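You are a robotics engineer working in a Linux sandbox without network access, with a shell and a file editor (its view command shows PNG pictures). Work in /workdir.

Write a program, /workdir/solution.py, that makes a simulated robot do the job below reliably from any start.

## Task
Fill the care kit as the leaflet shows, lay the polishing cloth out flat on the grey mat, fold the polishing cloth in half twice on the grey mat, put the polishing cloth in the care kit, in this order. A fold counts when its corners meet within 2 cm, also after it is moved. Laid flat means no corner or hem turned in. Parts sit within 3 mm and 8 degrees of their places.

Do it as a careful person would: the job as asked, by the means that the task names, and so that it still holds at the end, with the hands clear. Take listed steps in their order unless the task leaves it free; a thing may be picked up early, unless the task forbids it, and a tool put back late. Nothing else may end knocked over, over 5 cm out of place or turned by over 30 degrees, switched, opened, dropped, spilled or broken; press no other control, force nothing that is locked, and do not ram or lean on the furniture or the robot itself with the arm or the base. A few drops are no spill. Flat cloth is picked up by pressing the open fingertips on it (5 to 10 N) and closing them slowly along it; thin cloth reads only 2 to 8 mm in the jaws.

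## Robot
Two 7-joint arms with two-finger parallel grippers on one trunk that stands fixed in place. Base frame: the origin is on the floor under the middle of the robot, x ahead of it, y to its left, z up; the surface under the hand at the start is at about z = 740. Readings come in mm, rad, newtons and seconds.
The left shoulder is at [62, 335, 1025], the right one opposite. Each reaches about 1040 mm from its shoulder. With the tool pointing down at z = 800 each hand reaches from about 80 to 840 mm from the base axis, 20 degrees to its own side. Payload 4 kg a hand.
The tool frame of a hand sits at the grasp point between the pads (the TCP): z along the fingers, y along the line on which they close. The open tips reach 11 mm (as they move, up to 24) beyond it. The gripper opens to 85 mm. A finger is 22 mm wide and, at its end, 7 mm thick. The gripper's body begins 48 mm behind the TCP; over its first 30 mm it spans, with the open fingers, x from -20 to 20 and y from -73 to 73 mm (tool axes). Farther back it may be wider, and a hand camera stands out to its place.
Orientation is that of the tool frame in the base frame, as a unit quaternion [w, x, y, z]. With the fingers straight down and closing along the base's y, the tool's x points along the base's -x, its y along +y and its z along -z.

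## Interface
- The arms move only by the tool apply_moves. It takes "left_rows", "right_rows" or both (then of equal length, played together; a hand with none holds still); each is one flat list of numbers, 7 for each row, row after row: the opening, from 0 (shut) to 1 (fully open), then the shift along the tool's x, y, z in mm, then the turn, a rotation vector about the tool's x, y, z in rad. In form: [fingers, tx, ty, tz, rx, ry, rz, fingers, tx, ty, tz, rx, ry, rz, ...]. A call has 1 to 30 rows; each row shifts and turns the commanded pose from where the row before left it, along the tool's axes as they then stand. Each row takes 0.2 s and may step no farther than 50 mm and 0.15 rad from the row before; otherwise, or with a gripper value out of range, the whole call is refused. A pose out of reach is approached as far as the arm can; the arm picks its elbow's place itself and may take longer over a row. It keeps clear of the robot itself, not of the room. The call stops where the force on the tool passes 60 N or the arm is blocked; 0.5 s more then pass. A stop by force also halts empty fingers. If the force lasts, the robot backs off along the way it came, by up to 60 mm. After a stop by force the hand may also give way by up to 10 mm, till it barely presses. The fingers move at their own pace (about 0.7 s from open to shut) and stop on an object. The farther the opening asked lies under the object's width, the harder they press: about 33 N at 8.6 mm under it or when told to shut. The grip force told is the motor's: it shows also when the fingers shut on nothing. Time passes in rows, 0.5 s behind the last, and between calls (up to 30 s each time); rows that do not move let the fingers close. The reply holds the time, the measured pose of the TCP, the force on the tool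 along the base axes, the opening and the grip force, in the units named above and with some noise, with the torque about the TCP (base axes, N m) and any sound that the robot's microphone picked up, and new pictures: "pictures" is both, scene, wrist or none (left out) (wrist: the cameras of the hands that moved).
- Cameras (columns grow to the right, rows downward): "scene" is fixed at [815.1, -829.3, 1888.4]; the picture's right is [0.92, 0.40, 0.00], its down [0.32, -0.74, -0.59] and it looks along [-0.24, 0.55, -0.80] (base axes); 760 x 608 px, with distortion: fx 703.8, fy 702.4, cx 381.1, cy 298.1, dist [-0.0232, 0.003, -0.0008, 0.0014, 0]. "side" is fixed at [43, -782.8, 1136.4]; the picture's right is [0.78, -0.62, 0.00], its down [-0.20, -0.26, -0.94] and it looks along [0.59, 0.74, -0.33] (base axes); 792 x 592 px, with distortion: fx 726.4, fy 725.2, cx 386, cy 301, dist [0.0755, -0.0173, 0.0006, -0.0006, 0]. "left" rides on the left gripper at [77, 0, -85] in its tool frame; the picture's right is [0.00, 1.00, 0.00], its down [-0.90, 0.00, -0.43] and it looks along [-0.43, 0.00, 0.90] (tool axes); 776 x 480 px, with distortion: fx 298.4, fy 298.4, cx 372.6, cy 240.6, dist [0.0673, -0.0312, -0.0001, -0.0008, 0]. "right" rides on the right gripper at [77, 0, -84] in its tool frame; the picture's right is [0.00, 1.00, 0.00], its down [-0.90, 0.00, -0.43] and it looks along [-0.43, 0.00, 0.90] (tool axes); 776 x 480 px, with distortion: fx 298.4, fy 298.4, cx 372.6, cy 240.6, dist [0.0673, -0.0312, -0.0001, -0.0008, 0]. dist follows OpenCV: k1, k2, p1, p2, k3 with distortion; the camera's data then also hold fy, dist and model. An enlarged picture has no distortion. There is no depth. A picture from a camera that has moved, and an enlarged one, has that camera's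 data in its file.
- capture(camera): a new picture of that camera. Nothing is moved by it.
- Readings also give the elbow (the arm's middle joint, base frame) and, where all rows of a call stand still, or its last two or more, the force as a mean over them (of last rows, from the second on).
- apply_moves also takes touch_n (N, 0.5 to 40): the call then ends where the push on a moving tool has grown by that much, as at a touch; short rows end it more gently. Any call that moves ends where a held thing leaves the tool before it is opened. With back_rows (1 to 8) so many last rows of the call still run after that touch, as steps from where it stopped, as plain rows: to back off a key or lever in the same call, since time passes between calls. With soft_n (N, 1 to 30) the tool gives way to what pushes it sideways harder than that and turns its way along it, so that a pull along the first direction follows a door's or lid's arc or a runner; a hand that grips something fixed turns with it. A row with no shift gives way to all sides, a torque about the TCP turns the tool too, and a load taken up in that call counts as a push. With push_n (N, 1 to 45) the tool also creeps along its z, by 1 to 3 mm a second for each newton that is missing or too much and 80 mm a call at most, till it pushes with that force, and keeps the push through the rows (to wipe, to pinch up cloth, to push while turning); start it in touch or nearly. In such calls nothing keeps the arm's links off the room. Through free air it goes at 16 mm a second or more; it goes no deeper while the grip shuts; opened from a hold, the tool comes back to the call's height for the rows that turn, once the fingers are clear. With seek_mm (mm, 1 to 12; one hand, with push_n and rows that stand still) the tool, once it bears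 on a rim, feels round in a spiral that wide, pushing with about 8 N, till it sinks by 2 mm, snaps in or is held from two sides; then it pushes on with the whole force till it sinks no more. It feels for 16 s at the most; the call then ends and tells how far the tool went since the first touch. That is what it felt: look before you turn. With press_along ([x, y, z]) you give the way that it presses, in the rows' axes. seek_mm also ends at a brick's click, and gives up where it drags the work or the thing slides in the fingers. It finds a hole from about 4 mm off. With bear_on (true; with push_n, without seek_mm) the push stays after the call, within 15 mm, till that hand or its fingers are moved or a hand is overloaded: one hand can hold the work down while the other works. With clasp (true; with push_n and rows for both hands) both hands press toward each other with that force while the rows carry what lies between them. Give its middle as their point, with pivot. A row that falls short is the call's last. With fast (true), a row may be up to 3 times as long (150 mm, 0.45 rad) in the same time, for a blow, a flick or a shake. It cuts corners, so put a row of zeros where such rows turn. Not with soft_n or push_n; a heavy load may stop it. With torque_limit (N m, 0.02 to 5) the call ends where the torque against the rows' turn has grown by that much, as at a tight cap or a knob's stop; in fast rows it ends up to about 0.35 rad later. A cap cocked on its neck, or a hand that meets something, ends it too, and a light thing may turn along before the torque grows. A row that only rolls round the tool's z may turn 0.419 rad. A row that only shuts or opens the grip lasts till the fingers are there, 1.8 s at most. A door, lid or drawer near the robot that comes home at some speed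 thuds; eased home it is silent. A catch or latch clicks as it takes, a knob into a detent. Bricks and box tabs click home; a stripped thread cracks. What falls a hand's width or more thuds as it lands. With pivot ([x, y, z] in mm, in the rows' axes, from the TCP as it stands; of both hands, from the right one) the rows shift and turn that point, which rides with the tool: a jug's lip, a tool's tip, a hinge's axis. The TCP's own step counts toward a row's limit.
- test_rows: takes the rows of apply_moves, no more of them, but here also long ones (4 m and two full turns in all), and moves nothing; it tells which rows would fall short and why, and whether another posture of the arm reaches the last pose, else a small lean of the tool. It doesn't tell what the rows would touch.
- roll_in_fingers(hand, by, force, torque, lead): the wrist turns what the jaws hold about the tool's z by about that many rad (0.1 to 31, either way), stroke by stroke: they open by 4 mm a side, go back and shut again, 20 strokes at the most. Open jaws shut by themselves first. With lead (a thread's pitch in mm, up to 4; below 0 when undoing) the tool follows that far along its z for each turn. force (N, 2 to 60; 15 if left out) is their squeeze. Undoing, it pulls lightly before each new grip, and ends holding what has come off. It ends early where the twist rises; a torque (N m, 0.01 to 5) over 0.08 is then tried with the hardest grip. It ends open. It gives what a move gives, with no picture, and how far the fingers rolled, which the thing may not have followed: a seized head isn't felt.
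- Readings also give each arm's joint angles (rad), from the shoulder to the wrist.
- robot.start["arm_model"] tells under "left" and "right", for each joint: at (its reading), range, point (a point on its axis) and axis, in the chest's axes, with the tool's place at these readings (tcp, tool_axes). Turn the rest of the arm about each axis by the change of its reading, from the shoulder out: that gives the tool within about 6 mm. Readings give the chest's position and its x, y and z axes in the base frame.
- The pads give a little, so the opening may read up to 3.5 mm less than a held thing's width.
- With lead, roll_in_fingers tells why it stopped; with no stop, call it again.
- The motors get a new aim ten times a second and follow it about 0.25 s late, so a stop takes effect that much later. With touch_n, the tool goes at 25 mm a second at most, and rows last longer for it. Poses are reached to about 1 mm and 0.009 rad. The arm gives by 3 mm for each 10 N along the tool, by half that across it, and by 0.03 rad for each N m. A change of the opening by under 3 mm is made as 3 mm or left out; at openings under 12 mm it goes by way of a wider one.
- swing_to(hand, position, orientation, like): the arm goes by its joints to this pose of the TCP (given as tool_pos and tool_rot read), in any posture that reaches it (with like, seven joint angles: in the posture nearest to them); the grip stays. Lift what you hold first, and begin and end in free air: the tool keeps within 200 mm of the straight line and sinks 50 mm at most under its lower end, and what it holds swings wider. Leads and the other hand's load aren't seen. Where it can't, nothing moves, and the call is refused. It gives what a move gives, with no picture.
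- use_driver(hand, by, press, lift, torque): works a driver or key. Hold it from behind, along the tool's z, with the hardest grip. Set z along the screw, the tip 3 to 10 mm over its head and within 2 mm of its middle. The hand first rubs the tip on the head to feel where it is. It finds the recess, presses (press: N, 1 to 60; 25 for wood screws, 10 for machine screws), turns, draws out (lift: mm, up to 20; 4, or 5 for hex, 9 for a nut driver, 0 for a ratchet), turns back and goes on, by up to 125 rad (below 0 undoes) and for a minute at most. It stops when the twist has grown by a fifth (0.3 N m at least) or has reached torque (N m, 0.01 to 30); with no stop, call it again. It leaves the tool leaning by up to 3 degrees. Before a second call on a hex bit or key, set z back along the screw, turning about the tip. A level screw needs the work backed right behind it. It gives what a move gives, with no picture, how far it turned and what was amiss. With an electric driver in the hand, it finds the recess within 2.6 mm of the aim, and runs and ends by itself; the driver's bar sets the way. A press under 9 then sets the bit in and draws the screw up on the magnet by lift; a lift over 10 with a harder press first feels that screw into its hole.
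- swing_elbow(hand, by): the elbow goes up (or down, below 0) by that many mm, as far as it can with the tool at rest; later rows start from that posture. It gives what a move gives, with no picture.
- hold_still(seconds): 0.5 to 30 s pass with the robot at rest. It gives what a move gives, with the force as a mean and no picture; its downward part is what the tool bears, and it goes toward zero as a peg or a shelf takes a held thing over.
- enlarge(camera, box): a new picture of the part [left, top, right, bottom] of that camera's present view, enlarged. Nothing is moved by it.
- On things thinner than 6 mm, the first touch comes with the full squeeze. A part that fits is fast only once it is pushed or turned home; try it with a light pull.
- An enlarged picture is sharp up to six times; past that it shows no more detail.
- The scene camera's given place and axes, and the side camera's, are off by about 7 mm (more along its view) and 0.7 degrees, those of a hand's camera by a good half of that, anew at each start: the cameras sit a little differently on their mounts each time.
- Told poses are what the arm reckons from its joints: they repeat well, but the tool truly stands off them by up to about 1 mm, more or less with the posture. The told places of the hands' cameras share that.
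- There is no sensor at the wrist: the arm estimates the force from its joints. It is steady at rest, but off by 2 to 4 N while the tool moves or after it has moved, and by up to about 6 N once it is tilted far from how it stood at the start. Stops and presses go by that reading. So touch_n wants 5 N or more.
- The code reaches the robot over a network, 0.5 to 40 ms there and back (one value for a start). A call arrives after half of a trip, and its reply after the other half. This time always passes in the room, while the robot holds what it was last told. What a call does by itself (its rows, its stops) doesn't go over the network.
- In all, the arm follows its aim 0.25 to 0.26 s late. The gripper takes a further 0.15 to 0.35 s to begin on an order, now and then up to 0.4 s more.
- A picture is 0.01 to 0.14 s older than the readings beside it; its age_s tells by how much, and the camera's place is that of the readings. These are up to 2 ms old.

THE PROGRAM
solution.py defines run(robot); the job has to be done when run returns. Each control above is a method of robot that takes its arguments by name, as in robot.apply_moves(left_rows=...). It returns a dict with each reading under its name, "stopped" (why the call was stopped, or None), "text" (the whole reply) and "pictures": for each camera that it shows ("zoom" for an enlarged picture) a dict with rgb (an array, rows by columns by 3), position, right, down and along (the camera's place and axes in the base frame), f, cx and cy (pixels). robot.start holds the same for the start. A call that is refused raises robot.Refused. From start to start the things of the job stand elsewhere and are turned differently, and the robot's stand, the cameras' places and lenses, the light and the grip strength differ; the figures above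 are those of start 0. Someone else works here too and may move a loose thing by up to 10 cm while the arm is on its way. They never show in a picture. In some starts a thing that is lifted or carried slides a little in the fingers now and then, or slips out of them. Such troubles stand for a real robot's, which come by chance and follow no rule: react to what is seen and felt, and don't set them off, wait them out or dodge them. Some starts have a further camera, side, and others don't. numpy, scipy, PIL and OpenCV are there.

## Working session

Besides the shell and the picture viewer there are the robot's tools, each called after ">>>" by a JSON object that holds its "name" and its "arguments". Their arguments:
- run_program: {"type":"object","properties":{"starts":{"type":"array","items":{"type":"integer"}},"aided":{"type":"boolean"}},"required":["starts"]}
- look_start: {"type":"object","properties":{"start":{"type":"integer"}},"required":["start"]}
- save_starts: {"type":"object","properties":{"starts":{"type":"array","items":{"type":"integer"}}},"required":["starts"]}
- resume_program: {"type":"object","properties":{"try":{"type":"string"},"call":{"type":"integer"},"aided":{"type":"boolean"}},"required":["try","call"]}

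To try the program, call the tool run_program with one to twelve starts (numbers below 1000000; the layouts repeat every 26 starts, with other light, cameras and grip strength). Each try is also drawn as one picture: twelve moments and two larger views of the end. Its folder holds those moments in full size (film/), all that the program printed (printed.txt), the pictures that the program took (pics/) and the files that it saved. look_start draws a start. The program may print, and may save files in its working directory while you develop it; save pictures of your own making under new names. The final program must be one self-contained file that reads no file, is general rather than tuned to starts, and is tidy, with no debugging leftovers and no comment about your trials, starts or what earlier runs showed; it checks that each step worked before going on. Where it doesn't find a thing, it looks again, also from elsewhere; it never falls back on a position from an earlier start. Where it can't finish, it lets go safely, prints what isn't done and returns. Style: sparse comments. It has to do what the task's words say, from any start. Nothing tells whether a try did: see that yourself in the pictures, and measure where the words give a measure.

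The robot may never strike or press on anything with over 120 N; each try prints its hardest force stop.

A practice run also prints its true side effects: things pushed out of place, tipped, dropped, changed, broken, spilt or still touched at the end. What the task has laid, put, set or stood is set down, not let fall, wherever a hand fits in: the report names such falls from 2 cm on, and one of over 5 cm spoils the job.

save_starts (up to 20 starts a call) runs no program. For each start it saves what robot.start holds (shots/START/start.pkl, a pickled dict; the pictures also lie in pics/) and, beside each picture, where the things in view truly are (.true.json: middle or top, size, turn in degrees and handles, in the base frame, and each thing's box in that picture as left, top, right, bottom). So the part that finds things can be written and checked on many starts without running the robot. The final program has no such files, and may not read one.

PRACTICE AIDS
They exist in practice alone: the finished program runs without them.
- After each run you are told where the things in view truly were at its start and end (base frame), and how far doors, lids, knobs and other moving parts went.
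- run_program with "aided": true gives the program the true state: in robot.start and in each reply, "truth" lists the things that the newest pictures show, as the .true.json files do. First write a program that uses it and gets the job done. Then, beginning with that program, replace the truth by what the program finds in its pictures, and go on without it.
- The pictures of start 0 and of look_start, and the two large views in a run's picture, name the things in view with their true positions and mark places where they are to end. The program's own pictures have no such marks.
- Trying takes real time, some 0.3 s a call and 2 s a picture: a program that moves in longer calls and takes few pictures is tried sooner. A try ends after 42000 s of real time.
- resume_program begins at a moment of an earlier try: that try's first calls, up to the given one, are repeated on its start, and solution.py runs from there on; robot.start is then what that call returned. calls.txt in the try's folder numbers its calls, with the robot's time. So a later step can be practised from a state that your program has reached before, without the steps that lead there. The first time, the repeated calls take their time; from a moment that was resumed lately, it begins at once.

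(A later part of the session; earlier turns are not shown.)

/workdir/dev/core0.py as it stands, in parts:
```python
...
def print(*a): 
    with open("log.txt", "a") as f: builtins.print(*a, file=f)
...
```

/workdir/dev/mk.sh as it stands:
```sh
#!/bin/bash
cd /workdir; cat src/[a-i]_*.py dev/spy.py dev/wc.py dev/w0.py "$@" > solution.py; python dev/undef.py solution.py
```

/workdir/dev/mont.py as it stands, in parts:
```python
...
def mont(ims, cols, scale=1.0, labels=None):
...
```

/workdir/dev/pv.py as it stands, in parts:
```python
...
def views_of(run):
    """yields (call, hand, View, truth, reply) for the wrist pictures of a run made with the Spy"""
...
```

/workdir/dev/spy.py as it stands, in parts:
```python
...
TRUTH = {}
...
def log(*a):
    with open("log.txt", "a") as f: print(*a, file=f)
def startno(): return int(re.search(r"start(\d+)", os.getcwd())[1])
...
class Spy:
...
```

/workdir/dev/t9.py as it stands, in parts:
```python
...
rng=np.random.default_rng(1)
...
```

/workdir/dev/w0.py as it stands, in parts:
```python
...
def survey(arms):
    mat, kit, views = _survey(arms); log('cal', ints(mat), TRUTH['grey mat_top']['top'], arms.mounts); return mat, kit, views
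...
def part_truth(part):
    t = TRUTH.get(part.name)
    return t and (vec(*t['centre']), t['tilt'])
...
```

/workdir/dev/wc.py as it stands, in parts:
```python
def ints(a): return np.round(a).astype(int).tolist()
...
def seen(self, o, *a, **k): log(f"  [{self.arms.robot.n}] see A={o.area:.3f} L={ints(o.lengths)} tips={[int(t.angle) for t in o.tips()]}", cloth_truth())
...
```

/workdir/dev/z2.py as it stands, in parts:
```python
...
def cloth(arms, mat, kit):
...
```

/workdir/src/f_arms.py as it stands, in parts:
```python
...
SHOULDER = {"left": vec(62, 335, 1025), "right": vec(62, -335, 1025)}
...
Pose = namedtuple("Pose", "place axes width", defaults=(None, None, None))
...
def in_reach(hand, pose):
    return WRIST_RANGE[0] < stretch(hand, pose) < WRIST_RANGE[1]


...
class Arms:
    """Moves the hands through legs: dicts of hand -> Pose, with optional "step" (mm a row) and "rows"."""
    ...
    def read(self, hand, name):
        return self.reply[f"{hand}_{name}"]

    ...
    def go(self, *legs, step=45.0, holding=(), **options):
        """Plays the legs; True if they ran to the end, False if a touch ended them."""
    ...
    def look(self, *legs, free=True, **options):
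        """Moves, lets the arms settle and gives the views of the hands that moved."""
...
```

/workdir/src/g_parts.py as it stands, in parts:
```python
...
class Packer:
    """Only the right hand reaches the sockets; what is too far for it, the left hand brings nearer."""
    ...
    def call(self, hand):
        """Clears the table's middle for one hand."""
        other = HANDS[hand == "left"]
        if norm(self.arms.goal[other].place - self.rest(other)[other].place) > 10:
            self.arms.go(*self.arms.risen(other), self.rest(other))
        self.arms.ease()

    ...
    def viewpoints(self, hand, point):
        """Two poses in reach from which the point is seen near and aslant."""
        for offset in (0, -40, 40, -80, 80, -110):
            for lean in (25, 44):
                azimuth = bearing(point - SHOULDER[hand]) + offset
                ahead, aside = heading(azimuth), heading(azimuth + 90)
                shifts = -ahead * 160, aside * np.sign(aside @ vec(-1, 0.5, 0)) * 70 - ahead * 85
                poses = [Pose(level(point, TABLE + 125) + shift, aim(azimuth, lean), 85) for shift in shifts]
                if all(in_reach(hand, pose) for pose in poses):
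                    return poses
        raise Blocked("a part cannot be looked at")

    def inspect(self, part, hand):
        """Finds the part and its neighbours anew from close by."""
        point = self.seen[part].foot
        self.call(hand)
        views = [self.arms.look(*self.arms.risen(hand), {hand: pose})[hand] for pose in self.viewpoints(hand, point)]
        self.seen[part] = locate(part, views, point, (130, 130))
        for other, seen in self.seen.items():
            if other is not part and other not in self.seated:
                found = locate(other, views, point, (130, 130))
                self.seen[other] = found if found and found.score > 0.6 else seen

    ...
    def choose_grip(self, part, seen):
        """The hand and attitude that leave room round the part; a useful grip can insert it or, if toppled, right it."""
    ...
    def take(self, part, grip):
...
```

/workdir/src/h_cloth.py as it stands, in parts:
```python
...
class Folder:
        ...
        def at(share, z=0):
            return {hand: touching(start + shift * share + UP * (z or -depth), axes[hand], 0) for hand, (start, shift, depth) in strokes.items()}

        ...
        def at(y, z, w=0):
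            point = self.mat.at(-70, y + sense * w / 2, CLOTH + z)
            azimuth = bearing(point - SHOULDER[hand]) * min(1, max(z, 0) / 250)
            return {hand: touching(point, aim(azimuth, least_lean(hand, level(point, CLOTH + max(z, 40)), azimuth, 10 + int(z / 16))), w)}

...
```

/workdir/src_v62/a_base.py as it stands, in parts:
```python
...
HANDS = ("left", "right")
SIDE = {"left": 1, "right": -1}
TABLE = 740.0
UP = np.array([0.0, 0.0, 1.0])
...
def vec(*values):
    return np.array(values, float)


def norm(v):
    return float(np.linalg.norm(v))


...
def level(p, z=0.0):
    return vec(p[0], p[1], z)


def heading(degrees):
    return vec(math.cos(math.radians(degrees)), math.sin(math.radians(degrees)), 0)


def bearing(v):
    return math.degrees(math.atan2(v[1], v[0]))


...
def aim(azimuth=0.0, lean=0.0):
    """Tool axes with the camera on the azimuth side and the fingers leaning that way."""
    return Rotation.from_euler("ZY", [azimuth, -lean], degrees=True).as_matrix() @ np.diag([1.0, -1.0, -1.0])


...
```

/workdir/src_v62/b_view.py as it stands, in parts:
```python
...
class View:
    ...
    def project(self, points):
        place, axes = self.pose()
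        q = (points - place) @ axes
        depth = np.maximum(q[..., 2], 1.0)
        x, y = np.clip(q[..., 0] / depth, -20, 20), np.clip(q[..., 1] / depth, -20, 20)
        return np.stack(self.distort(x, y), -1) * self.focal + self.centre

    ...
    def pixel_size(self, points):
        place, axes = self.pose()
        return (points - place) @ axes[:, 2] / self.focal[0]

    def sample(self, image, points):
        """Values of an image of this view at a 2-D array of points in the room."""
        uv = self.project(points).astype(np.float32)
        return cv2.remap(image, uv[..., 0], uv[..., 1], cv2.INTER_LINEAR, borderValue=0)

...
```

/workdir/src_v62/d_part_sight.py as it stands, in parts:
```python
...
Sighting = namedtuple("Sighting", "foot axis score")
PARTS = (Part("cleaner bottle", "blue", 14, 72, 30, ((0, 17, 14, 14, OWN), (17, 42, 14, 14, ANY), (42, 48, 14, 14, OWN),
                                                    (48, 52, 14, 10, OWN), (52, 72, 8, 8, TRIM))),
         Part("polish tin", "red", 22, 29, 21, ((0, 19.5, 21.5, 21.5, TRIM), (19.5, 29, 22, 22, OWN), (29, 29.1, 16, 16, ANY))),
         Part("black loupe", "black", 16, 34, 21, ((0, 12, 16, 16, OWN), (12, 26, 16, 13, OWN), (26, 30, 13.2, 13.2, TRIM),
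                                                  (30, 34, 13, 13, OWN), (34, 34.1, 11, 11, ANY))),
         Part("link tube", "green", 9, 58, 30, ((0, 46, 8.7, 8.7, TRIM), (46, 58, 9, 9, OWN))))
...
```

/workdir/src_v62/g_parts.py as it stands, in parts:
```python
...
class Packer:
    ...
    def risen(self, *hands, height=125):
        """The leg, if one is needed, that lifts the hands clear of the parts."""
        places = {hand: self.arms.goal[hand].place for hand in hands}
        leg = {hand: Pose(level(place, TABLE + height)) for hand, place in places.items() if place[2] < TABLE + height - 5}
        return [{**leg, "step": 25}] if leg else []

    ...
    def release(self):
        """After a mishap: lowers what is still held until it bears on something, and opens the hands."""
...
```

View /workdir/view/z.png

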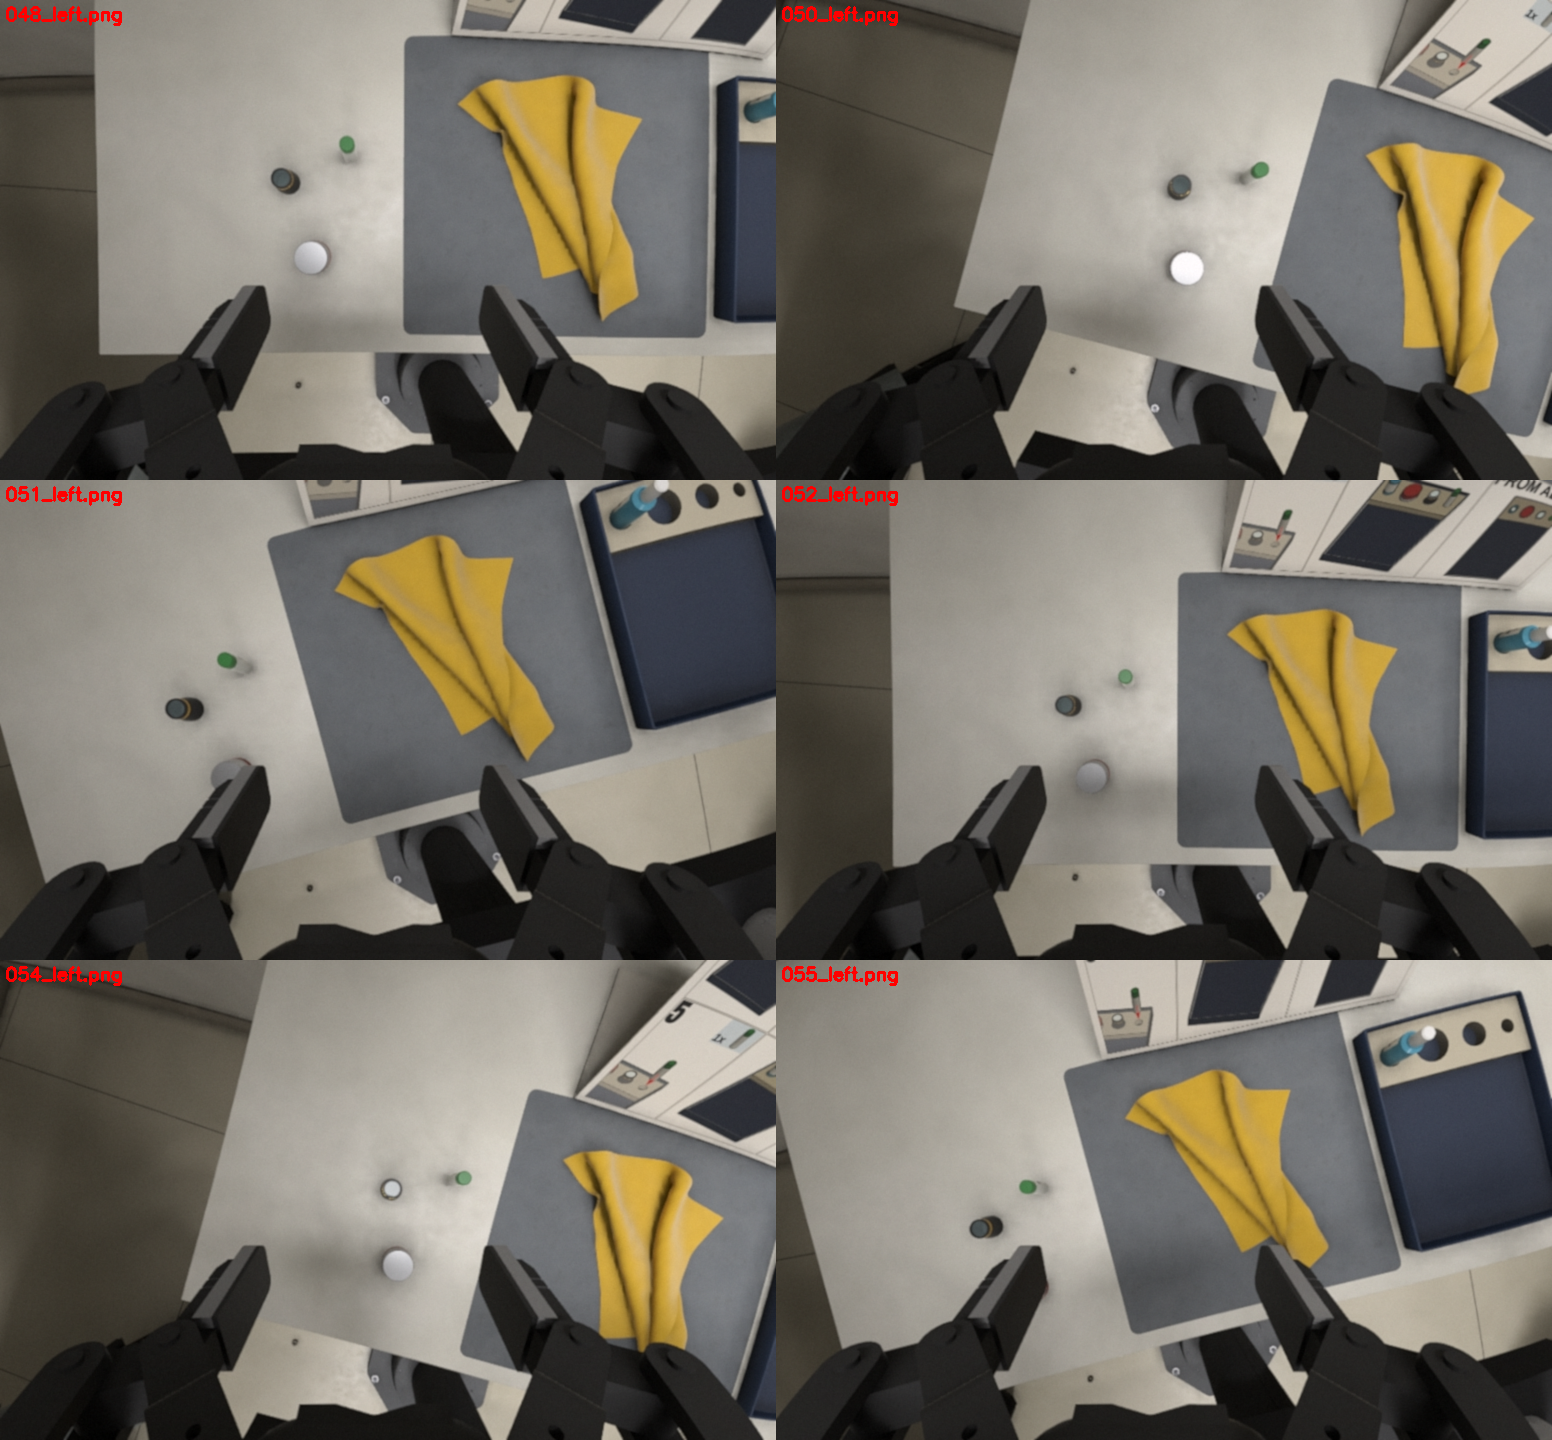

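```bash
cd /workdir; cat > dev/t12.py <<'EOF'
exec(open('/workdir/dev/pv.py').read())
def crop(v, p, half=60, size=300):
    u, w = v.project(p); k = half / v.pixel_size(p)
    M = np.float32([[size / 2 / k, 0, size / 2 - u * size / 2 / k], [0, size / 2 / k, size / 2 - w * size / 2 / k]])
    return cv2.warpAffine(np.uint8(v.rgb[..., ::-1]), M, (size, size), flags=cv2.INTER_CUBIC)
if __name__ == '__main__':
    ims, lab = [], []
    for run, calls in (('063_start465', (34, 35)), ('063_start467', range(200)), ('063_start461', range(56, 135))):
        for n, h, v, T, r in views_of('/workdir/runs/' + run):
            if n not in calls: continue
            t = T['black loupe']; p = vec(*t['centre'])
            if v.pixel_size(p) > 0.95 or v.pixel_size(p) < 0 or v.sample(v.clear, p[None, None])[0, 0] < .9 and p[2] < 780: continue
            if '467' in run and p[2] < 780: continue
            print(run, n, t, r[h + '_tool_pos'])
            ims.append(np.uint8(255 * (crop(v, p, 45) / 255.) ** 0.7)); lab.append(f'{run[-3:]}/{n}')
    cv2.imwrite('/workdir/view/z.png', mont(ims, 5, 1.0, lab))
EOF
python dev/t12.py | cut -c1-330
```

```text
063_start465 34 {'name': 'black loupe', 'centre': [636.0, -417.0, 789.0], 'size': [32.0, 32.0, 34.0], 'yaw': -168.0, 'tilt': 1, 'foot_top_z': [772.0, 807.0]} [630.0, -423.8, 823.6]
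063_start467 52 {'name': 'black loupe', 'centre': [686.0, -316.0, 798.0], 'size': [32.0, 32.0, 34.0], 'yaw': -3.0, 'tilt': 0, 'foot_top_z': [781.0, 815.0]} [679.9, -323.2, 822.3]
063_start461 58 {'name': 'black loupe', 'centre': [678.0, -91.0, 755.0], 'size': [32.0, 32.0, 34.0], 'yaw': -92.0, 'tilt': 98, 'foot_top_z': [734.0, 776.0]} [532.9, 8.4, 865.4]
063_start461 59 {'name': 'black loupe', 'centre': [678.0, -91.0, 755.0], 'size': [32.0, 32.0, 34.0], 'yaw': -92.0, 'tilt': 98, 'foot_top_z': [734.0, 776.0]} [555.4, -92.4, 865.4]
063_start461 67 {'name': 'black loupe', 'centre': [543.0, 419.0, 755.0], 'size': [32.0, 32.0, 34.0], 'yaw': -107.0, 'tilt': 98, 'foot_top_z': [736.0, 775.0]} [393.2, 510.3, 864.6]
063_start461 68 {'name': 'black loupe', 'centre': [543.0, 419.0, 755.0], 'size': [32.0, 32.0, 34.0], 'yaw': -107.0, 'tilt': 98, 'foot_top_z': [736.0, 775.0]} [427.6, 413.0, 864.9]
063_start461 71 {'name': 'black loupe', 'centre': [543.0, 419.0, 755.0], 'size': [32.0, 32.0, 34.0], 'yaw': -107.0, 'tilt': 98, 'foot_top_z': [736.0, 775.0]} [449.1, 286.8, 864.5]
063_start461 72 {'name': 'black loupe', 'centre': [543.0, 419.0, 755.0], 'size': [32.0, 32.0, 34.0], 'yaw': -107.0, 'tilt': 98, 'foot_top_z': [736.0, 775.0]} [429.5, 386.8, 864.8]
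063_start461 74 {'name': 'black loupe', 'centre': [543.0, 419.0, 755.0], 'size': [32.0, 32.0, 34.0], 'yaw': -107.0, 'tilt': 98, 'foot_top_z': [736.0, 775.0]} [385.4, 498.0, 865.1]
063_start461 75 {'name': 'black loupe', 'centre': [543.0, 419.0, 755.0], 'size': [32.0, 32.0, 34.0], 'yaw': -107.0, 'tilt': 98, 'foot_top_z': [736.0, 775.0]} [416.0, 399.6, 864.7]
063_start461 101 {'name': 'black loupe', 'centre': [548.0, 418.0, 755.0], 'size': [32.0, 32.0, 34.0], 'yaw': -132.0, 'tilt': 98, 'foot_top_z': [734.0, 776.0]} [402.2, 508.8, 865.1]
063_start461 102 {'name': 'black loupe', 'centre': [548.0, 418.0, 755.0], 'size': [32.0, 32.0, 34.0], 'yaw': -132.0, 'tilt': 98, 'foot_top_z': [734.0, 776.0]} [435.2, 411.2, 866.4]
063_start461 109 {'name': 'black loupe', 'centre': [544.0, 343.0, 755.0], 'size': [32.0, 32.0, 34.0], 'yaw': -145.0, 'tilt': 98, 'foot_top_z': [734.0, 776.0]} [447.7, 215.1, 864.7]
063_start461 110 {'name': 'black loupe', 'centre': [544.0, 343.0, 755.0], 'size': [32.0, 32.0, 34.0], 'yaw': -145.0, 'tilt': 98, 'foot_top_z': [734.0, 776.0]} [434.0, 316.4, 864.6]
063_start461 112 {'name': 'black loupe', 'centre': [544.0, 343.0, 755.0], 'size': [32.0, 32.0, 34.0], 'yaw': -145.0, 'tilt': 98, 'foot_top_z': [734.0, 776.0]} [402.0, 447.3, 864.9]
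063_start461 113 {'name': 'black loupe', 'centre': [544.0, 343.0, 755.0], 'size': [32.0, 32.0, 34.0], 'yaw': -145.0, 'tilt': 98, 'foot_top_z': [734.0, 776.0]} [417.4, 345.7, 864.5]
063_start461 120 {'name': 'black loupe', 'centre': [541.0, 417.0, 755.0], 'size': [32.0, 32.0, 34.0], 'yaw': 142.0, 'tilt': 98, 'foot_top_z': [734.0, 776.0]} [393.3, 510.8, 864.6]
063_start461 121 {'name': 'black loupe', 'centre': [541.0, 417.0, 755.0], 'size': [32.0, 32.0, 34.0], 'yaw': 142.0, 'tilt': 98, 'foot_top_z': [734.0, 776.0]} [427.1, 413.3, 864.9]
063_start461 128 {'name': 'black loupe', 'centre': [537.0, 428.0, 755.0], 'size': [32.0, 32.0, 34.0], 'yaw': 49.0, 'tilt': 98, 'foot_top_z': [734.0, 776.0]} [393.4, 510.3, 864.5]
063_start461 129 {'name': 'black loupe', 'centre': [537.0, 428.0, 755.0], 'size': [32.0, 32.0, 34.0], 'yaw': 49.0, 'tilt': 98, 'foot_top_z': [734.0, 776.0]} [427.6, 412.5, 864.6]
```

View /workdir/view/z.png

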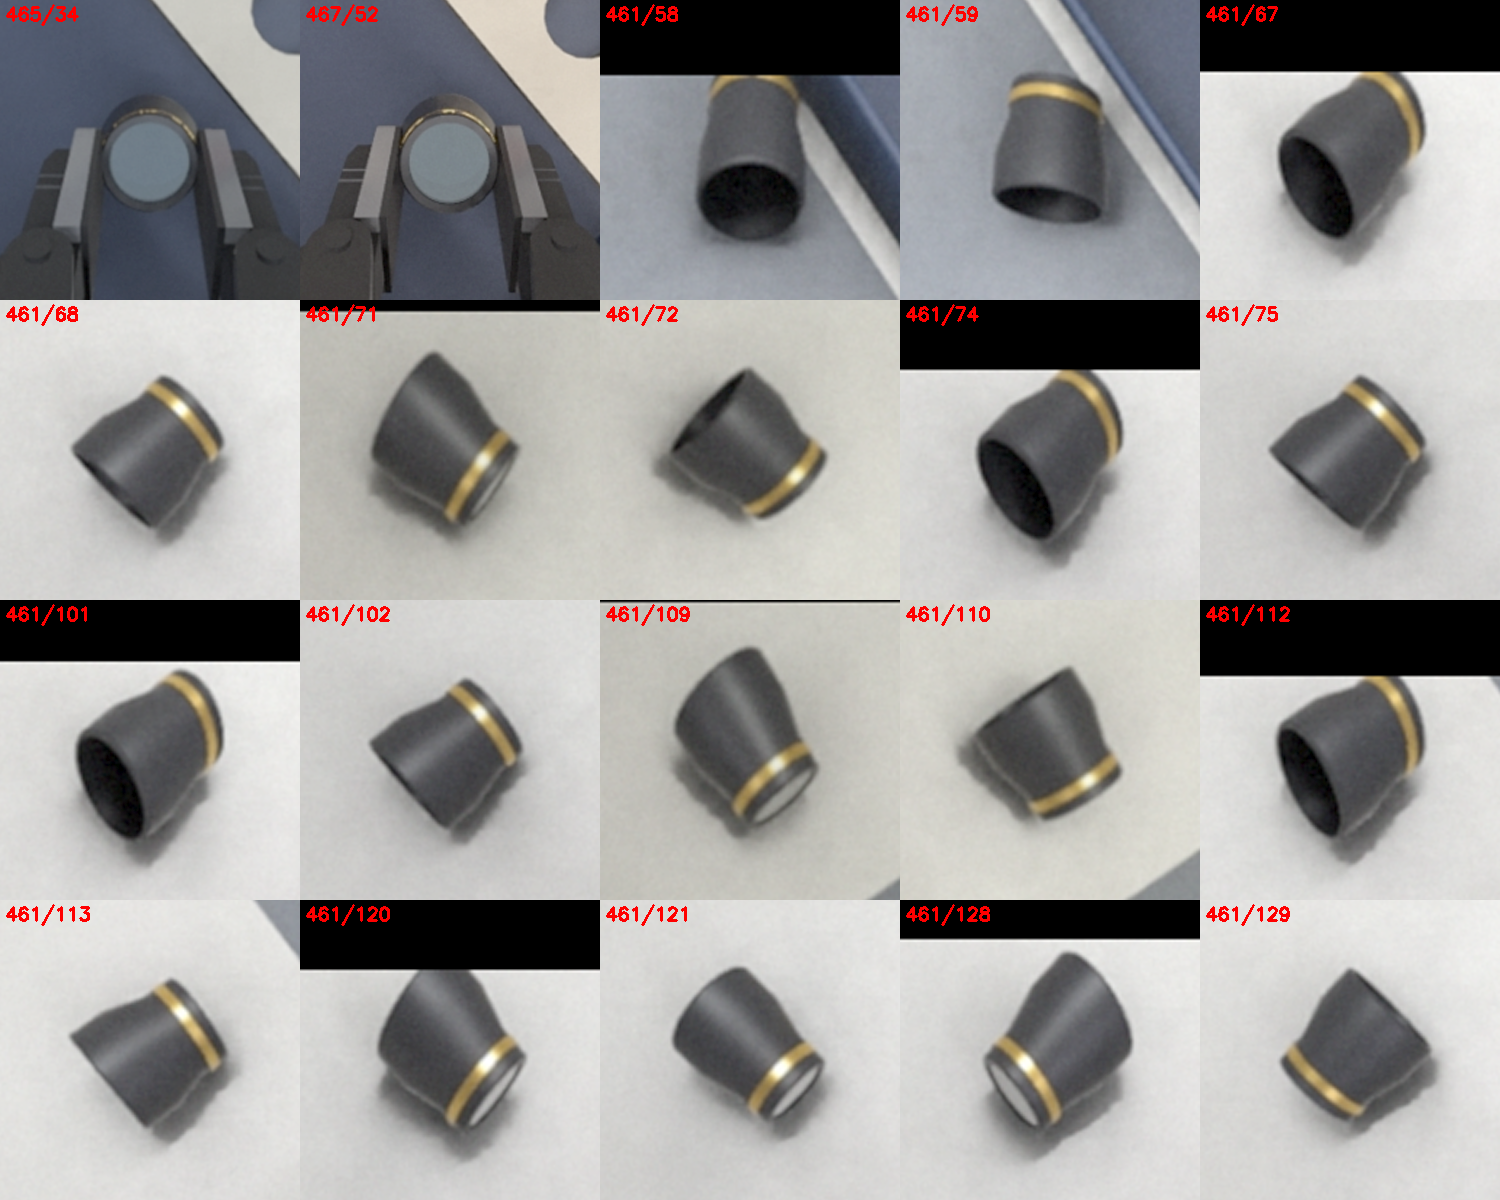

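```bash
cd /workdir; python - <<'EOF'
def sub(path, old, new):
    s = open(path).read(); assert s.count(old) == 1, (path, old, s.count(old)); open(path, 'w').write(s.replace(old, new))
g = 'src/g_parts.py'
sub(g, '''        """Two poses in reach from which the point is seen near and aslant."""''', '''        """Two or three poses in reach from which the point is seen near and aslant."""''')
sub(g, '''                ahead, aside = heading(azimuth), heading(azimuth + 90)
                shifts = -ahead * 160, aside * np.sign(aside @ vec(-1, 0.5, 0)) * 70 - ahead * 85
                poses = [Pose(level(point, TABLE + 125) + shift, aim(azimuth, lean), 85) for shift in shifts]
                if all(in_reach(hand, pose) for pose in poses):
                    return poses
''', '''                ahead, aside = heading(azimuth), heading(azimuth + 90)
                aside *= np.sign(aside @ vec(-1, 0.5, 0))
                poses = [Pose(level(point, TABLE + 125) - ahead * back + aside * out, aim(azimuth, max(lean, least)), 85)
                         for back, out, least in ((160, 0, 33), (85, 70, 0), (110, -100, 0))]
                if all(in_reach(hand, pose) for pose in poses[:2]):
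                    return [pose for pose in poses if in_reach(hand, pose)]
''')
sub(g, "for pose in self.viewpoints(hand, point)]", "for pose in self.viewpoints(hand, point)[:2]]")
EOF
cat > dev/w4.py <<'EOF'
def run(robot):
    robot = Spy(robot); arms = Arms(robot); mat, kit, views = survey(arms); P = Packer(arms, mat, kit, views); rng = np.random.default_rng(startno()); log('frames', list(mat), list(kit))
    def truth():
        robot.capture(camera='scene')
        for part in PARTS:
            c, tilt = part_truth(part)
            P.seen[part] = Sighting(c - UP * part.height / 2, UP, 1)
    for k, part in enumerate(PARTS):
        try:
            truth(); seen = P.seen[part]
            if part_truth(part)[1] > 10: continue
            grip = P.choose_grip(part, seen); hand = grip.hand; P.call(hand); arms.go(*arms.risen(hand)); P.take(part, grip)
            zone = ['table', 'mat', 'cloth', 'table', 'kit', 'mat'][(startno() + k * 2 + k // 3) % 6]
            if zone == 'kit' and hand == 'left': zone = 'cloth'
            for _ in range(3000):
                spot = {'table': mat.at(rng.uniform(-130, 120), rng.uniform(230, 430)), 'kit': kit.at(rng.uniform(-200, -70), rng.uniform(-60, 70))}.get(zone, mat.at(rng.uniform(-150, 110), rng.uniform(-170, 190)))
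                d = np.linalg.norm(P.cloth[:, :2] - spot[:2], axis=1).min()
                if zone == 'mat' and d < 35 or zone == 'cloth' and d > 5: continue
                if min(norm(level(spot - s.foot)) for p, s in P.seen.items() if p is not part) < 110 and _ < 2000: continue
                az = bearing(spot - SHOULDER[hand]) + rng.uniform(-90, 90); lean = grip.lean - rng.uniform(50, 80) if rng.random() < .7 else grip.lean + 45
                pose = Pose(level(spot, TABLE + rng.uniform(60, 85) + 15 * (zone in ('cloth', 'kit'))), aim(az, lean))
                if abs(az) < 95 and in_reach(hand, pose) and in_reach(hand, pose._replace(place=level(spot, TABLE + 150))): break
            else:
                spot = seen.foot; pose = Pose(level(spot, TABLE + 70), aim(grip.azimuth, grip.lean + 40))
            arms.go(*arms.risen(hand, height=150), {hand: Pose(level(spot, TABLE + 150), pose.axes)}, {hand: pose}, {hand: Pose(width=80), 'rows': 1}, {hand: Pose(), 'rows': 4}, *[{hand: Pose(level(spot, TABLE + 150))}])
            arms.go({hand: Pose(None, aim(bearing(spot - SHOULDER[hand]), 25)), 'rows': 6})
            truth(); c, tilt = part_truth(part); log('dropped', part.colour, zone, hand, ints(spot), '->', ints(c), tilt)
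            if c[2] < TABLE: continue
            hand = 'left' if c[1] > mat.y - 60 else 'right'; P.call(hand); first = robot.n
            for pose in P.viewpoints(hand, c + vec(*rng.normal(0, 12, 2), 0)): arms.look(*arms.risen(hand), {hand: pose})
            log('CASE', part.colour, first, robot.n, TRUTH[part.name])
        except Trouble as e:
            log('TROUBLE', repr(e)); arms.release()
    first = robot.n
    for back, height in ((-130, 300), (-170, 200)):
        for y, azimuth in ((0, 0), (130, 15), (-110, -15)):
            arms.look(*arms.risen(*HANDS, height=170), {hand: Pose(level(vec(max(470 - (height < 250) * 50, mat.x + back), np.clip(mat.y, -40, 30) + SIDE[hand] * 210 + 30 + y), TABLE + height), aim(azimuth, 25 + 15 * (height < 250)), 85) for hand in HANDS})
    log('SWEEP', first, robot.n)
EOF
dev/mk.sh dev/w4.py; timeout 300 python dev/t9.py | tail -4
```

```text
22 120.3 cpu 0.5 IN-blu53/23 l2/20/99>[-150  330] IN-red55/41 l-6/20/50>[-125  330] IN-bla54/45 IN-gre49/99
23 102.6 cpu 0.4 IN-blu49/39 IN-red45/50 IN-bla52/99 l-14/20/99>[-75 230] IN-gre47/99
24 119.1 cpu 0.7 IN-blu60/51 l5/20/99>[-25 330] IN-red49/59 l-0/20/99>[-25 230] IN-bla44/44 IN-gre51/99
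25 134.5 cpu 0.7 l-6/20/49>[-175  305] IN-blu58/58 l-5/20/99>[-175  330] IN-red59/60 IN-bla50/34 l-2/20/99>[-125  230] IN-gre52/99
```

>>> {"name": "run_program", "arguments": {"starts": [468,469,470,471,472,473,474,475,476,477,478,479], "aided": true}}

```text
start 468: the program ran to its end; ended at 148 s after 52 calls; force stops 0; side effects: none; picture: runs/064_start468/film.png
truly, at the start (base frame, mm): link tube middle [605.0, 358.0, 769.0], turned -48.0 degrees; cleaner bottle middle [671.0, 206.0, 776.0], turned 177.0 degrees; polish tin middle [589.0, 259.0, 754.0], turned 154.0 degrees; black loupe middle [766.0, 289.0, 757.0], turned -10.0 degrees; polishing cloth middle [627.0, -71.0, 748.0], its own corners [[506.0, -50.0, 741.0], [457.0, -130.0, 749.0], [724.0, -157.0, 741.0], [728.0, 84.0, 742.0]], 44% lying open; grey mat top [615.0, -60.0, 740.0], turned -90.0 degrees; care kit top [557.0, -382.0, 745.0], turned -90.0 degrees; care kit middle [595.0, -382.0, 753.0], turned -90.0 degrees
truly, at the end (base frame, mm): link tube middle [499.0, 8.0, 749.0], turned -97.0 degrees; cleaner bottle middle [496.0, 326.0, 754.0], turned 175.0 degrees; polish tin middle [555.0, -127.0, 758.0], turned -179.0 degrees; black loupe middle [750.0, -28.0, 758.0], turned 8.0 degrees; polishing cloth middle [625.0, -74.0, 746.0], its own corners [[505.0, -51.0, 741.0], [464.0, -124.0, 741.0], [724.0, -157.0, 741.0], [726.0, 80.0, 742.0]], 44% lying open; grey mat top [615.0, -60.0, 740.0], turned -90.0 degrees; care kit top [557.0, -382.0, 745.0], turned -90.0 degrees; care kit middle [595.0, -382.0, 753.0], turned -90.0 degrees

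start 469: the program ran to its end; ended at 142 s after 50 calls; force stops 0; side effects: none; picture: runs/064_start469/film.png
truly, at the start (base frame, mm): link tube middle [662.0, 289.0, 769.0], turned 45.0 degrees; cleaner bottle middle [741.0, 307.0, 776.0], turned 0.0 degrees; polish tin middle [769.0, 427.0, 754.0], turned 79.0 degrees; black loupe middle [667.0, 229.0, 757.0], turned 131.0 degrees; polishing cloth middle [711.0, -27.0, 748.0], its own corners [[600.0, 24.0, 741.0], [531.0, -37.0, 748.0], [783.0, -134.0, 741.0], [853.0, 94.0, 741.0]], 44% lying open; grey mat top [715.0, -10.0, 740.0], turned -90.0 degrees; care kit top [657.0, -332.0, 745.0], turned -90.0 degrees
truly, at the end (base frame, mm):

start 470: the program ran to its end; ended at 135 s after 46 calls; force stops 0; side effects: none; picture: runs/064_start470/film.png
truly, at the start (base frame, mm): link tube middle [605.0, 343.0, 769.0], turned -121.0 degrees; cleaner bottle middle [523.0, 251.0, 776.0], turned -161.0 degrees; polish tin middle [660.0, 263.0, 754.0], turned 72.0 degrees; black loupe middle [743.0, 316.0, 757.0], turned -96.0 degrees; polishing cloth middle [665.0, 26.0, 748.0], its own corners [[545.0, 4.0, 741.0], [524.0, -85.0, 748.0], [785.0, -22.0, 741.0], [710.0, 206.0, 742.0]], 44% lying open; grey mat top [665.0, -10.0, 740.0], turned -90.0 degrees; care kit top [607.0, -332.0, 745.0], turned -90.0 degrees; care kit middle [645.0, -332.0, 753.0], turned -90.0 degrees
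truly, at the end (base frame, mm): link tube middle [571.0, 231.0, 749.0], turned -154.0 degrees; cleaner bottle middle [687.0, 115.0, 755.0], turned 75.0 degrees; polish tin middle [777.0, 6.0, 755.0], turned 101.0 degrees; black loupe middle [778.0, 328.0, 757.0], turned -133.0 degrees; polishing cloth middle [663.0, 27.0, 747.0], its own corners [[545.0, 4.0, 741.0], [525.0, -83.0, 744.0], [785.0, -22.0, 741.0], [717.0, 204.0, 741.0]], 42% lying open; grey mat top [665.0, -10.0, 740.0], turned -90.0 degrees; care kit top [607.0, -332.0, 745.0], turned -90.0 degrees; care kit middle [645.0, -332.0, 753.0], turned -90.0 degrees; steel clamp nut middle [528.0, -694.0, 755.0], turned -90.0 degrees

start 471: the program ran to its end; ended at 139 s after 47 calls; force stops 0; side effects: none; picture: runs/064_start471/film.png
truly, at the start (base frame, mm): link tube middle [771.0, 270.0, 769.0], turned -60.0 degrees; cleaner bottle middle [721.0, 241.0, 776.0], turned 149.0 degrees; polish tin middle [671.0, 306.0, 754.0], turned 82.0 degrees; black loupe middle [607.0, 369.0, 757.0], turned 38.0 degrees; polishing cloth middle [703.0, 17.0, 748.0], its own corners [[582.0, 40.0, 741.0], [531.0, -36.0, 749.0], [797.0, -73.0, 741.0], [809.0, 169.0, 742.0]], 44% lying open; grey mat top [715.0, -10.0, 740.0], turned -90.0 degrees; care kit top [657.0, -332.0, 745.0], turned -90.0 degrees; care kit middle [695.0, -332.0, 753.0], turned -90.0 degrees
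truly, at the end (base frame, mm): link tube middle [766.0, 94.0, 753.0], turned -66.0 degrees; cleaner bottle middle [718.0, 429.0, 754.0], turned -134.0 degrees; polish tin middle [585.0, 59.0, 755.0], turned 132.0 degrees; black loupe middle [603.0, -192.0, 757.0], turned -43.0 degrees; polishing cloth middle [701.0, 17.0, 747.0], its own corners [[582.0, 40.0, 740.0], [531.0, -36.0, 748.0], [797.0, -73.0, 741.0], [813.0, 164.0, 741.0]], 43% lying open; grey mat top [715.0, -10.0, 740.0], turned -90.0 degrees; care kit top [657.0, -332.0, 745.0], turned -90.0 degrees; care kit middle [695.0, -332.0, 753.0], turned -90.0 degrees; steel clamp nut middle [578.0, -694.0, 755.0], turned -90.0 degrees; care kit leaflet middle [972.0, 6.0, 873.0], turned -92.0 degrees

start 472: the program ran to its end; ended at 149 s after 50 calls; force stops 0; side effects: none; picture: runs/064_start472/film.png
truly, at the start (base frame, mm): link tube middle [554.0, 398.0, 769.0], turned 162.0 degrees; cleaner bottle middle [542.0, 258.0, 776.0], turned -160.0 degrees; polish tin middle [718.0, 300.0, 754.0], turned -124.0 degrees; black loupe middle [609.0, 278.0, 757.0], turned -77.0 degrees; polishing cloth middle [602.0, 53.0, 748.0], its own corners [[488.0, 96.0, 741.0], [424.0, 30.0, 749.0], [683.0, -49.0, 741.0], [736.0, 184.0, 742.0]], 45% lying open; grey mat top [615.0, 40.0, 740.0], turned -90.0 degrees; care kit top [557.0, -282.0, 745.0], turned -90.0 degrees; care kit middle [595.0, -282.0, 753.0], turned -90.0 degrees; care kit leaflet middle [915.0, -130.0, 873.0], turned -79.0 degrees
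truly, at the end (base frame, mm): link tube middle [570.0, -72.0, 749.0], turned 98.0 degrees; cleaner bottle middle [603.0, -334.0, 759.0], turned 58.0 degrees; polish tin middle [752.0, 349.0, 762.0], turned -164.0 degrees; black loupe middle [707.0, 183.0, 758.0], turned -67.0 degrees; polishing cloth middle [601.0, 54.0, 748.0], its own corners [[488.0, 96.0, 741.0], [424.0, 30.0, 748.0], [683.0, -49.0, 741.0], [731.0, 193.0, 741.0]], 46% lying open; grey mat top [615.0, 40.0, 740.0], turned -90.0 degrees; care kit top [557.0, -282.0, 745.0], turned -90.0 degrees; care kit middle [595.0, -282.0, 753.0], turned -90.0 degrees; steel clamp nut middle [478.0, -644.0, 755.0], turned -90.0 degrees

start 473: the program ran to its end; ended at 151 s after 49 calls; force stops 0; side effects: none; picture: runs/064_start473/film.png
truly, at the start (base frame, mm): link tube middle [484.0, 324.0, 769.0], turned -56.0 degrees; cleaner bottle middle [427.0, 252.0, 776.0], turned -24.0 degrees; polish tin middle [663.0, 262.0, 754.0], turned -157.0 degrees; black loupe middle [620.0, 413.0, 757.0], turned 21.0 degrees; polishing cloth middle [605.0, 37.0, 748.0], its own corners [[484.0, 49.0, 741.0], [439.0, -30.0, 748.0], [709.0, -43.0, 741.0], [699.0, 198.0, 742.0]], 44% lying open; grey mat top [615.0, 40.0, 740.0], turned -90.0 degrees; care kit top [557.0, -282.0, 745.0], turned -90.0 degrees; care kit middle [595.0, -282.0, 753.0], turned -90.0 degrees
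truly, at the end (base frame, mm): link tube middle [571.0, 261.0, 749.0], turned -47.0 degrees; cleaner bottle middle [524.0, 120.0, 754.0], turned -5.0 degrees; polish tin middle [628.0, 167.0, 754.0], turned -77.0 degrees; black loupe middle [637.0, 411.0, 757.0], turned -25.0 degrees; polishing cloth middle [605.0, 37.0, 748.0], its own corners [[484.0, 49.0, 741.0], [439.0, -30.0, 748.0], [709.0, -43.0, 741.0], [699.0, 198.0, 742.0]], 44% lying open; grey mat top [615.0, 40.0, 740.0], turned -90.0 degrees; care kit top [557.0, -282.0, 745.0], turned -90.0 degrees; care kit middle [595.0, -282.0, 753.0], turned -90.0 degrees; steel clamp nut middle [478.0, -644.0, 755.0], turned -90.0 degrees

start 474: the program ran to its end; ended at 153 s after 51 calls; force stops 0; side effects: none; picture: runs/064_start474/film.png
truly, at the start (base frame, mm): link tube middle [772.0, 351.0, 769.0], turned 83.0 degrees; cleaner bottle middle [702.0, 399.0, 776.0], turned -2.0 degrees; polish tin middle [556.0, 254.0, 754.0], turned -10.0 degrees; black loupe middle [458.0, 287.0, 757.0], turned -9.0 degrees; polishing cloth middle [657.0, 15.0, 747.0], its own corners [[539.0, -15.0, 741.0], [522.0, -104.0, 745.0], [780.0, -25.0, 741.0], [693.0, 198.0, 741.0]], 44% lying open; grey mat top [615.0, -10.0, 740.0], turned -90.0 degrees; care kit top [557.0, -332.0, 745.0], turned -90.0 degrees; care kit middle [595.0, -332.0, 753.0], turned -90.0 degrees
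truly, at the end (base frame, mm): link tube middle [575.0, 174.0, 749.0], turned 9.0 degrees; cleaner bottle middle [615.0, 405.0, 754.0], turned -39.0 degrees; polish tin middle [697.0, 50.0, 755.0], turned -9.0 degrees; black loupe middle [645.0, -315.0, 762.0], turned -20.0 degrees; polishing cloth middle [657.0, 15.0, 747.0], its own corners [[539.0, -16.0, 741.0], [523.0, -102.0, 744.0], [781.0, -25.0, 741.0], [694.0, 196.0, 741.0]], 44% lying open; grey mat top [615.0, -10.0, 740.0], turned -90.0 degrees; care kit top [557.0, -332.0, 745.0], turned -90.0 degrees; care kit middle [595.0, -332.0, 753.0], turned -90.0 degrees; steel clamp nut middle [478.0, -694.0, 755.0], turned -90.0 degrees

start 475: the program ran to its end; ended at 135 s after 45 calls; force stops 0; side effects: none; picture: runs/064_start475/film.png
truly, at the start (base frame, mm): link tube middle [719.0, 203.0, 769.0], turned 174.0 degrees; cleaner bottle middle [400.0, 178.0, 776.0], turned 180.0 degrees; polish tin middle [541.0, 337.0, 754.0], turned -51.0 degrees; black loupe middle [557.0, 218.0, 757.0], turned 67.0 degrees; polishing cloth middle [546.0, -59.0, 748.0], its own corners [[426.0, -30.0, 741.0], [374.0, -103.0, 742.0], [635.0, -151.0, 741.0], [660.0, 88.0, 742.0]], 44% lying open; grey mat top [565.0, -60.0, 740.0], turned -90.0 degrees; care kit top [507.0, -382.0, 745.0], turned -90.0 degrees; care kit middle [545.0, -382.0, 753.0], turned -90.0 degrees; care kit leaflet middle [848.0, -254.0, 873.0], turned -87.0 degrees
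truly, at the end (base frame, mm): link tube middle [615.0, -97.0, 750.0], turned -132.0 degrees; cleaner bottle middle [452.0, 81.0, 754.0], turned 47.0 degrees; polish tin middle [460.0, 314.0, 754.0], turned -55.0 degrees; black loupe middle [515.0, -236.0, 757.0], turned 83.0 degrees; polishing cloth middle [546.0, -59.0, 748.0], its own corners [[426.0, -30.0, 741.0], [374.0, -103.0, 742.0], [635.0, -151.0, 741.0], [660.0, 88.0, 742.0]], 44% lying open; grey mat top [565.0, -60.0, 740.0], turned -90.0 degrees; care kit top [507.0, -382.0, 745.0], turned -90.0 degrees; care kit middle [545.0, -382.0, 753.0], turned -90.0 degrees; care kit leaflet middle [848.0, -254.0, 873.0], turned -87.0 degrees

start 476: the program ran to its end; ended at 150 s after 47 calls; force stops 0; side effects: none; picture: runs/064_start476/film.png
truly, at the start (base frame, mm): link tube middle [545.0, 432.0, 769.0], turned 167.0 degrees; cleaner bottle middle [523.0, 307.0, 776.0], turned 12.0 degrees; polish tin middle [677.0, 376.0, 754.0], turned -81.0 degrees; black loupe middle [703.0, 288.0, 757.0], turned 141.0 degrees; polishing cloth middle [634.0, 41.0, 747.0], its own corners [[513.0, 56.0, 741.0], [465.0, -18.0, 743.0], [734.0, -42.0, 741.0], [734.0, 198.0, 742.0]], 44% lying open; grey mat top [665.0, 40.0, 740.0], turned -90.0 degrees; care kit top [607.0, -282.0, 745.0], turned -90.0 degrees; care kit middle [645.0, -282.0, 753.0], turned -90.0 degrees
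truly, at the end (base frame, mm): link tube middle [545.0, 401.0, 749.0], turned 48.0 degrees; cleaner bottle middle [739.0, 107.0, 754.0], turned -41.0 degrees; polish tin middle [690.0, 415.0, 754.0], turned -77.0 degrees; black loupe middle [638.0, 272.0, 755.0], turned 154.0 degrees; polishing cloth middle [633.0, 41.0, 746.0], its own corners [[513.0, 56.0, 741.0], [465.0, -18.0, 743.0], [734.0, -42.0, 741.0], [729.0, 200.0, 742.0]], 44% lying open; grey mat top [665.0, 40.0, 740.0], turned -90.0 degrees; care kit top [607.0, -282.0, 745.0], turned -90.0 degrees; care kit middle [645.0, -282.0, 753.0], turned -90.0 degrees; steel clamp nut middle [528.0, -644.0, 755.0], turned -90.0 degrees

start 477: the program ran to its end; ended at 150 s after 51 calls; force stops 0; side effects: none; picture: runs/064_start477/film.png
truly, at the start (base frame, mm): link tube middle [697.0, 231.0, 769.0], turned 101.0 degrees; cleaner bottle middle [735.0, 301.0, 776.0], turned 152.0 degrees; polish tin middle [883.0, 173.0, 754.0], turned -104.0 degrees; black loupe middle [496.0, 199.0, 757.0], turned 95.0 degrees; polishing cloth middle [605.0, -24.0, 748.0], its own corners [[499.0, 38.0, 741.0], [426.0, -19.0, 748.0], [665.0, -141.0, 741.0], [757.0, 84.0, 742.0]], 44% lying open; grey mat top [615.0, -60.0, 740.0], turned -90.0 degrees; care kit top [557.0, -382.0, 745.0], turned -90.0 degrees; care kit middle [595.0, -382.0, 753.0], turned -90.0 degrees
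truly, at the end (base frame, mm): link tube middle [513.0, 27.0, 750.0], turned 121.0 degrees; cleaner bottle middle [485.0, 351.0, 754.0], turned 127.0 degrees; polish tin middle [657.0, -54.0, 757.0], turned -22.0 degrees; black loupe middle [472.0, -123.0, 755.0], turned 79.0 degrees; polishing cloth middle [607.0, -24.0, 747.0], its own corners [[499.0, 38.0, 741.0], [430.0, -17.0, 744.0], [672.0, -137.0, 741.0], [757.0, 84.0, 742.0]], 44% lying open; grey mat top [615.0, -60.0, 740.0], turned -90.0 degrees; care kit top [557.0, -382.0, 745.0], turned -90.0 degrees; care kit middle [595.0, -382.0, 753.0], turned -90.0 degrees

start 478: the program ran to its end; ended at 146 s after 49 calls; force stops 0; side effects: none; picture: runs/064_start478/film.png
truly, at the start (base frame, mm): link tube middle [706.0, 179.0, 769.0], turned -83.0 degrees; cleaner bottle middle [610.0, 230.0, 776.0], turned 128.0 degrees; polish tin middle [886.0, 196.0, 754.0], turned 113.0 degrees; black loupe middle [714.0, 382.0, 757.0], turned 87.0 degrees; polishing cloth middle [628.0, -70.0, 748.0], its own corners [[512.0, -33.0, 741.0], [452.0, -104.0, 746.0], [713.0, -168.0, 741.0], [752.0, 68.0, 741.0]], 44% lying open; grey mat top [615.0, -60.0, 740.0], turned -90.0 degrees; care kit top [557.0, -382.0, 745.0], turned -90.0 degrees; care kit middle [595.0, -382.0, 753.0], turned -90.0 degrees; care kit leaflet middle [909.0, -153.0, 873.0], turned -99.0 degrees
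truly, at the end (base frame, mm):

start 479: the program ran to its end; ended at 140 s after 49 calls; force stops 0; side effects: none; picture: runs/064_start479/film.png
truly, at the start (base frame, mm): link tube middle [680.0, 305.0, 769.0], turned 121.0 degrees; cleaner bottle middle [550.0, 344.0, 776.0], turned -97.0 degrees; polish tin middle [574.0, 265.0, 754.0], turned -179.0 degrees; black loupe middle [710.0, 255.0, 757.0], turned -129.0 degrees; polishing cloth middle [709.0, 42.0, 748.0], its own corners [[589.0, 17.0, 741.0], [571.0, -70.0, 742.0], [826.0, -7.0, 741.0], [750.0, 224.0, 742.0]], 44% lying open; grey mat top [665.0, 40.0, 740.0], turned -90.0 degrees; care kit top [607.0, -282.0, 745.0], turned -90.0 degrees; care kit middle [645.0, -282.0, 753.0], turned -90.0 degrees
truly, at the end (base frame, mm):
```

```bash
cd /workdir; grep -h "dropped\|TROUBLE\|left the" runs/064*/log.txt | cut -c1-150
```

```text
dropped blue table right [493, 339, 740] -> [496, 326, 754] 90
dropped red cloth right [553, -149, 740] -> [555, -127, 758] 5
TROUBLE Blocked('a pose is out of reach')
dropped green mat left [473, 11, 740] -> [499, 8, 749] 90
dropped blue mat left [649, -137, 740] -> [662, -105, 754] 90
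dropped red table left [603, 402, 740] -> [768, 427, 755] 0
dropped black mat right [789, -163, 740] -> [667, 229, 757] 0
    <38> heard: thud stopped in row 7 (left hand): the held thing left the tool; the commanded pose is now the measured one
dropped green cloth left [649, 23, 740] -> [662, 289, 769] 0
dropped blue cloth right [699, 110, 740] -> [687, 115, 755] 89
dropped red cloth left [733, -14, 740] -> [777, 6, 755] 1
dropped black table left [765, 340, 740] -> [778, 328, 757] 0
dropped green table left [563, 247, 740] -> [571, 231, 749] 90
dropped blue table left [718, 408, 740] -> [718, 429, 754] 90
dropped red mat left [616, 107, 740] -> [585, 59, 755] 1
dropped black mat left [597, -116, 740] -> [603, -192, 757] 0
dropped green cloth left [768, 96, 740] -> [766, 94, 753] 86
dropped blue kit right [610, -337, 740] -> [603, -334, 759] 90
dropped red table left [712, 411, 740] -> [752, 349, 762] 89
dropped black cloth right [707, 142, 740] -> [707, 183, 758] 2
dropped green mat left [592, -67, 740] -> [570, -72, 749] 90
dropped blue mat right [523, 116, 740] -> [524, 120, 754] 90
dropped red mat left [649, 196, 740] -> [628, 167, 754] 0
dropped black table left [582, 461, 740] -> [637, 411, 757] 0
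dropped green table right [589, 276, 740] -> [571, 261, 749] 90
dropped blue table left [610, 402, 740] -> [615, 405, 754] 90
dropped red cloth right [662, 33, 740] -> [697, 50, 755] 0
dropped black kit right [634, -347, 740] -> [645, -315, 762] 0
dropped green mat left [574, 169, 740] -> [575, 174, 749] 90
dropped blue mat right [449, 78, 740] -> [452, 81, 754] 90
TROUBLE Slipped('the polish tin was missed')
dropped black mat right [514, -204, 740] -> [515, -236, 757] 0
dropped green cloth left [609, -97, 740] -> [615, -97, 750] 89
dropped blue cloth right [723, 129, 740] -> [739, 107, 754] 91
    <19> stopped in row 6 (left hand): the held thing left the tool; the commanded pose is now the measured one
dropped red cloth left [536, -39, 740] -> [690, 415, 754] 0
dropped black table left [636, 280, 740] -> [638, 272, 755] 98
dropped green table left [563, 394, 740] -> [545, 401, 749] 90
dropped blue table left [496, 349, 740] -> [485, 351, 754] 90
dropped red mat left [585, -126, 740] -> [657, -54, 757] 175
dropped black mat right [473, -127, 740] -> [472, -123, 755] 98
dropped green cloth left [508, 25, 740] -> [513, 27, 750] 90
dropped blue kit right [540, -413, 740] -> [534, -419, 759] 90
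dropped red table left [631, 308, 740] -> [885, 196, 755] 0
dropped black cloth left [717, -14, 740] -> [714, 382, 757] 0
dropped green mat right [487, -197, 740] -> [706, 179, 769] 0
dropped blue mat left [601, 131, 740] -> [613, 127, 754] 90
dropped red mat right [745, -50, 740] -> [574, 265, 755] 0
dropped black table left [545, 433, 740] -> [710, 255, 757] 0
dropped green table left [635, 364, 740] -> [680, 305, 769] 0
```

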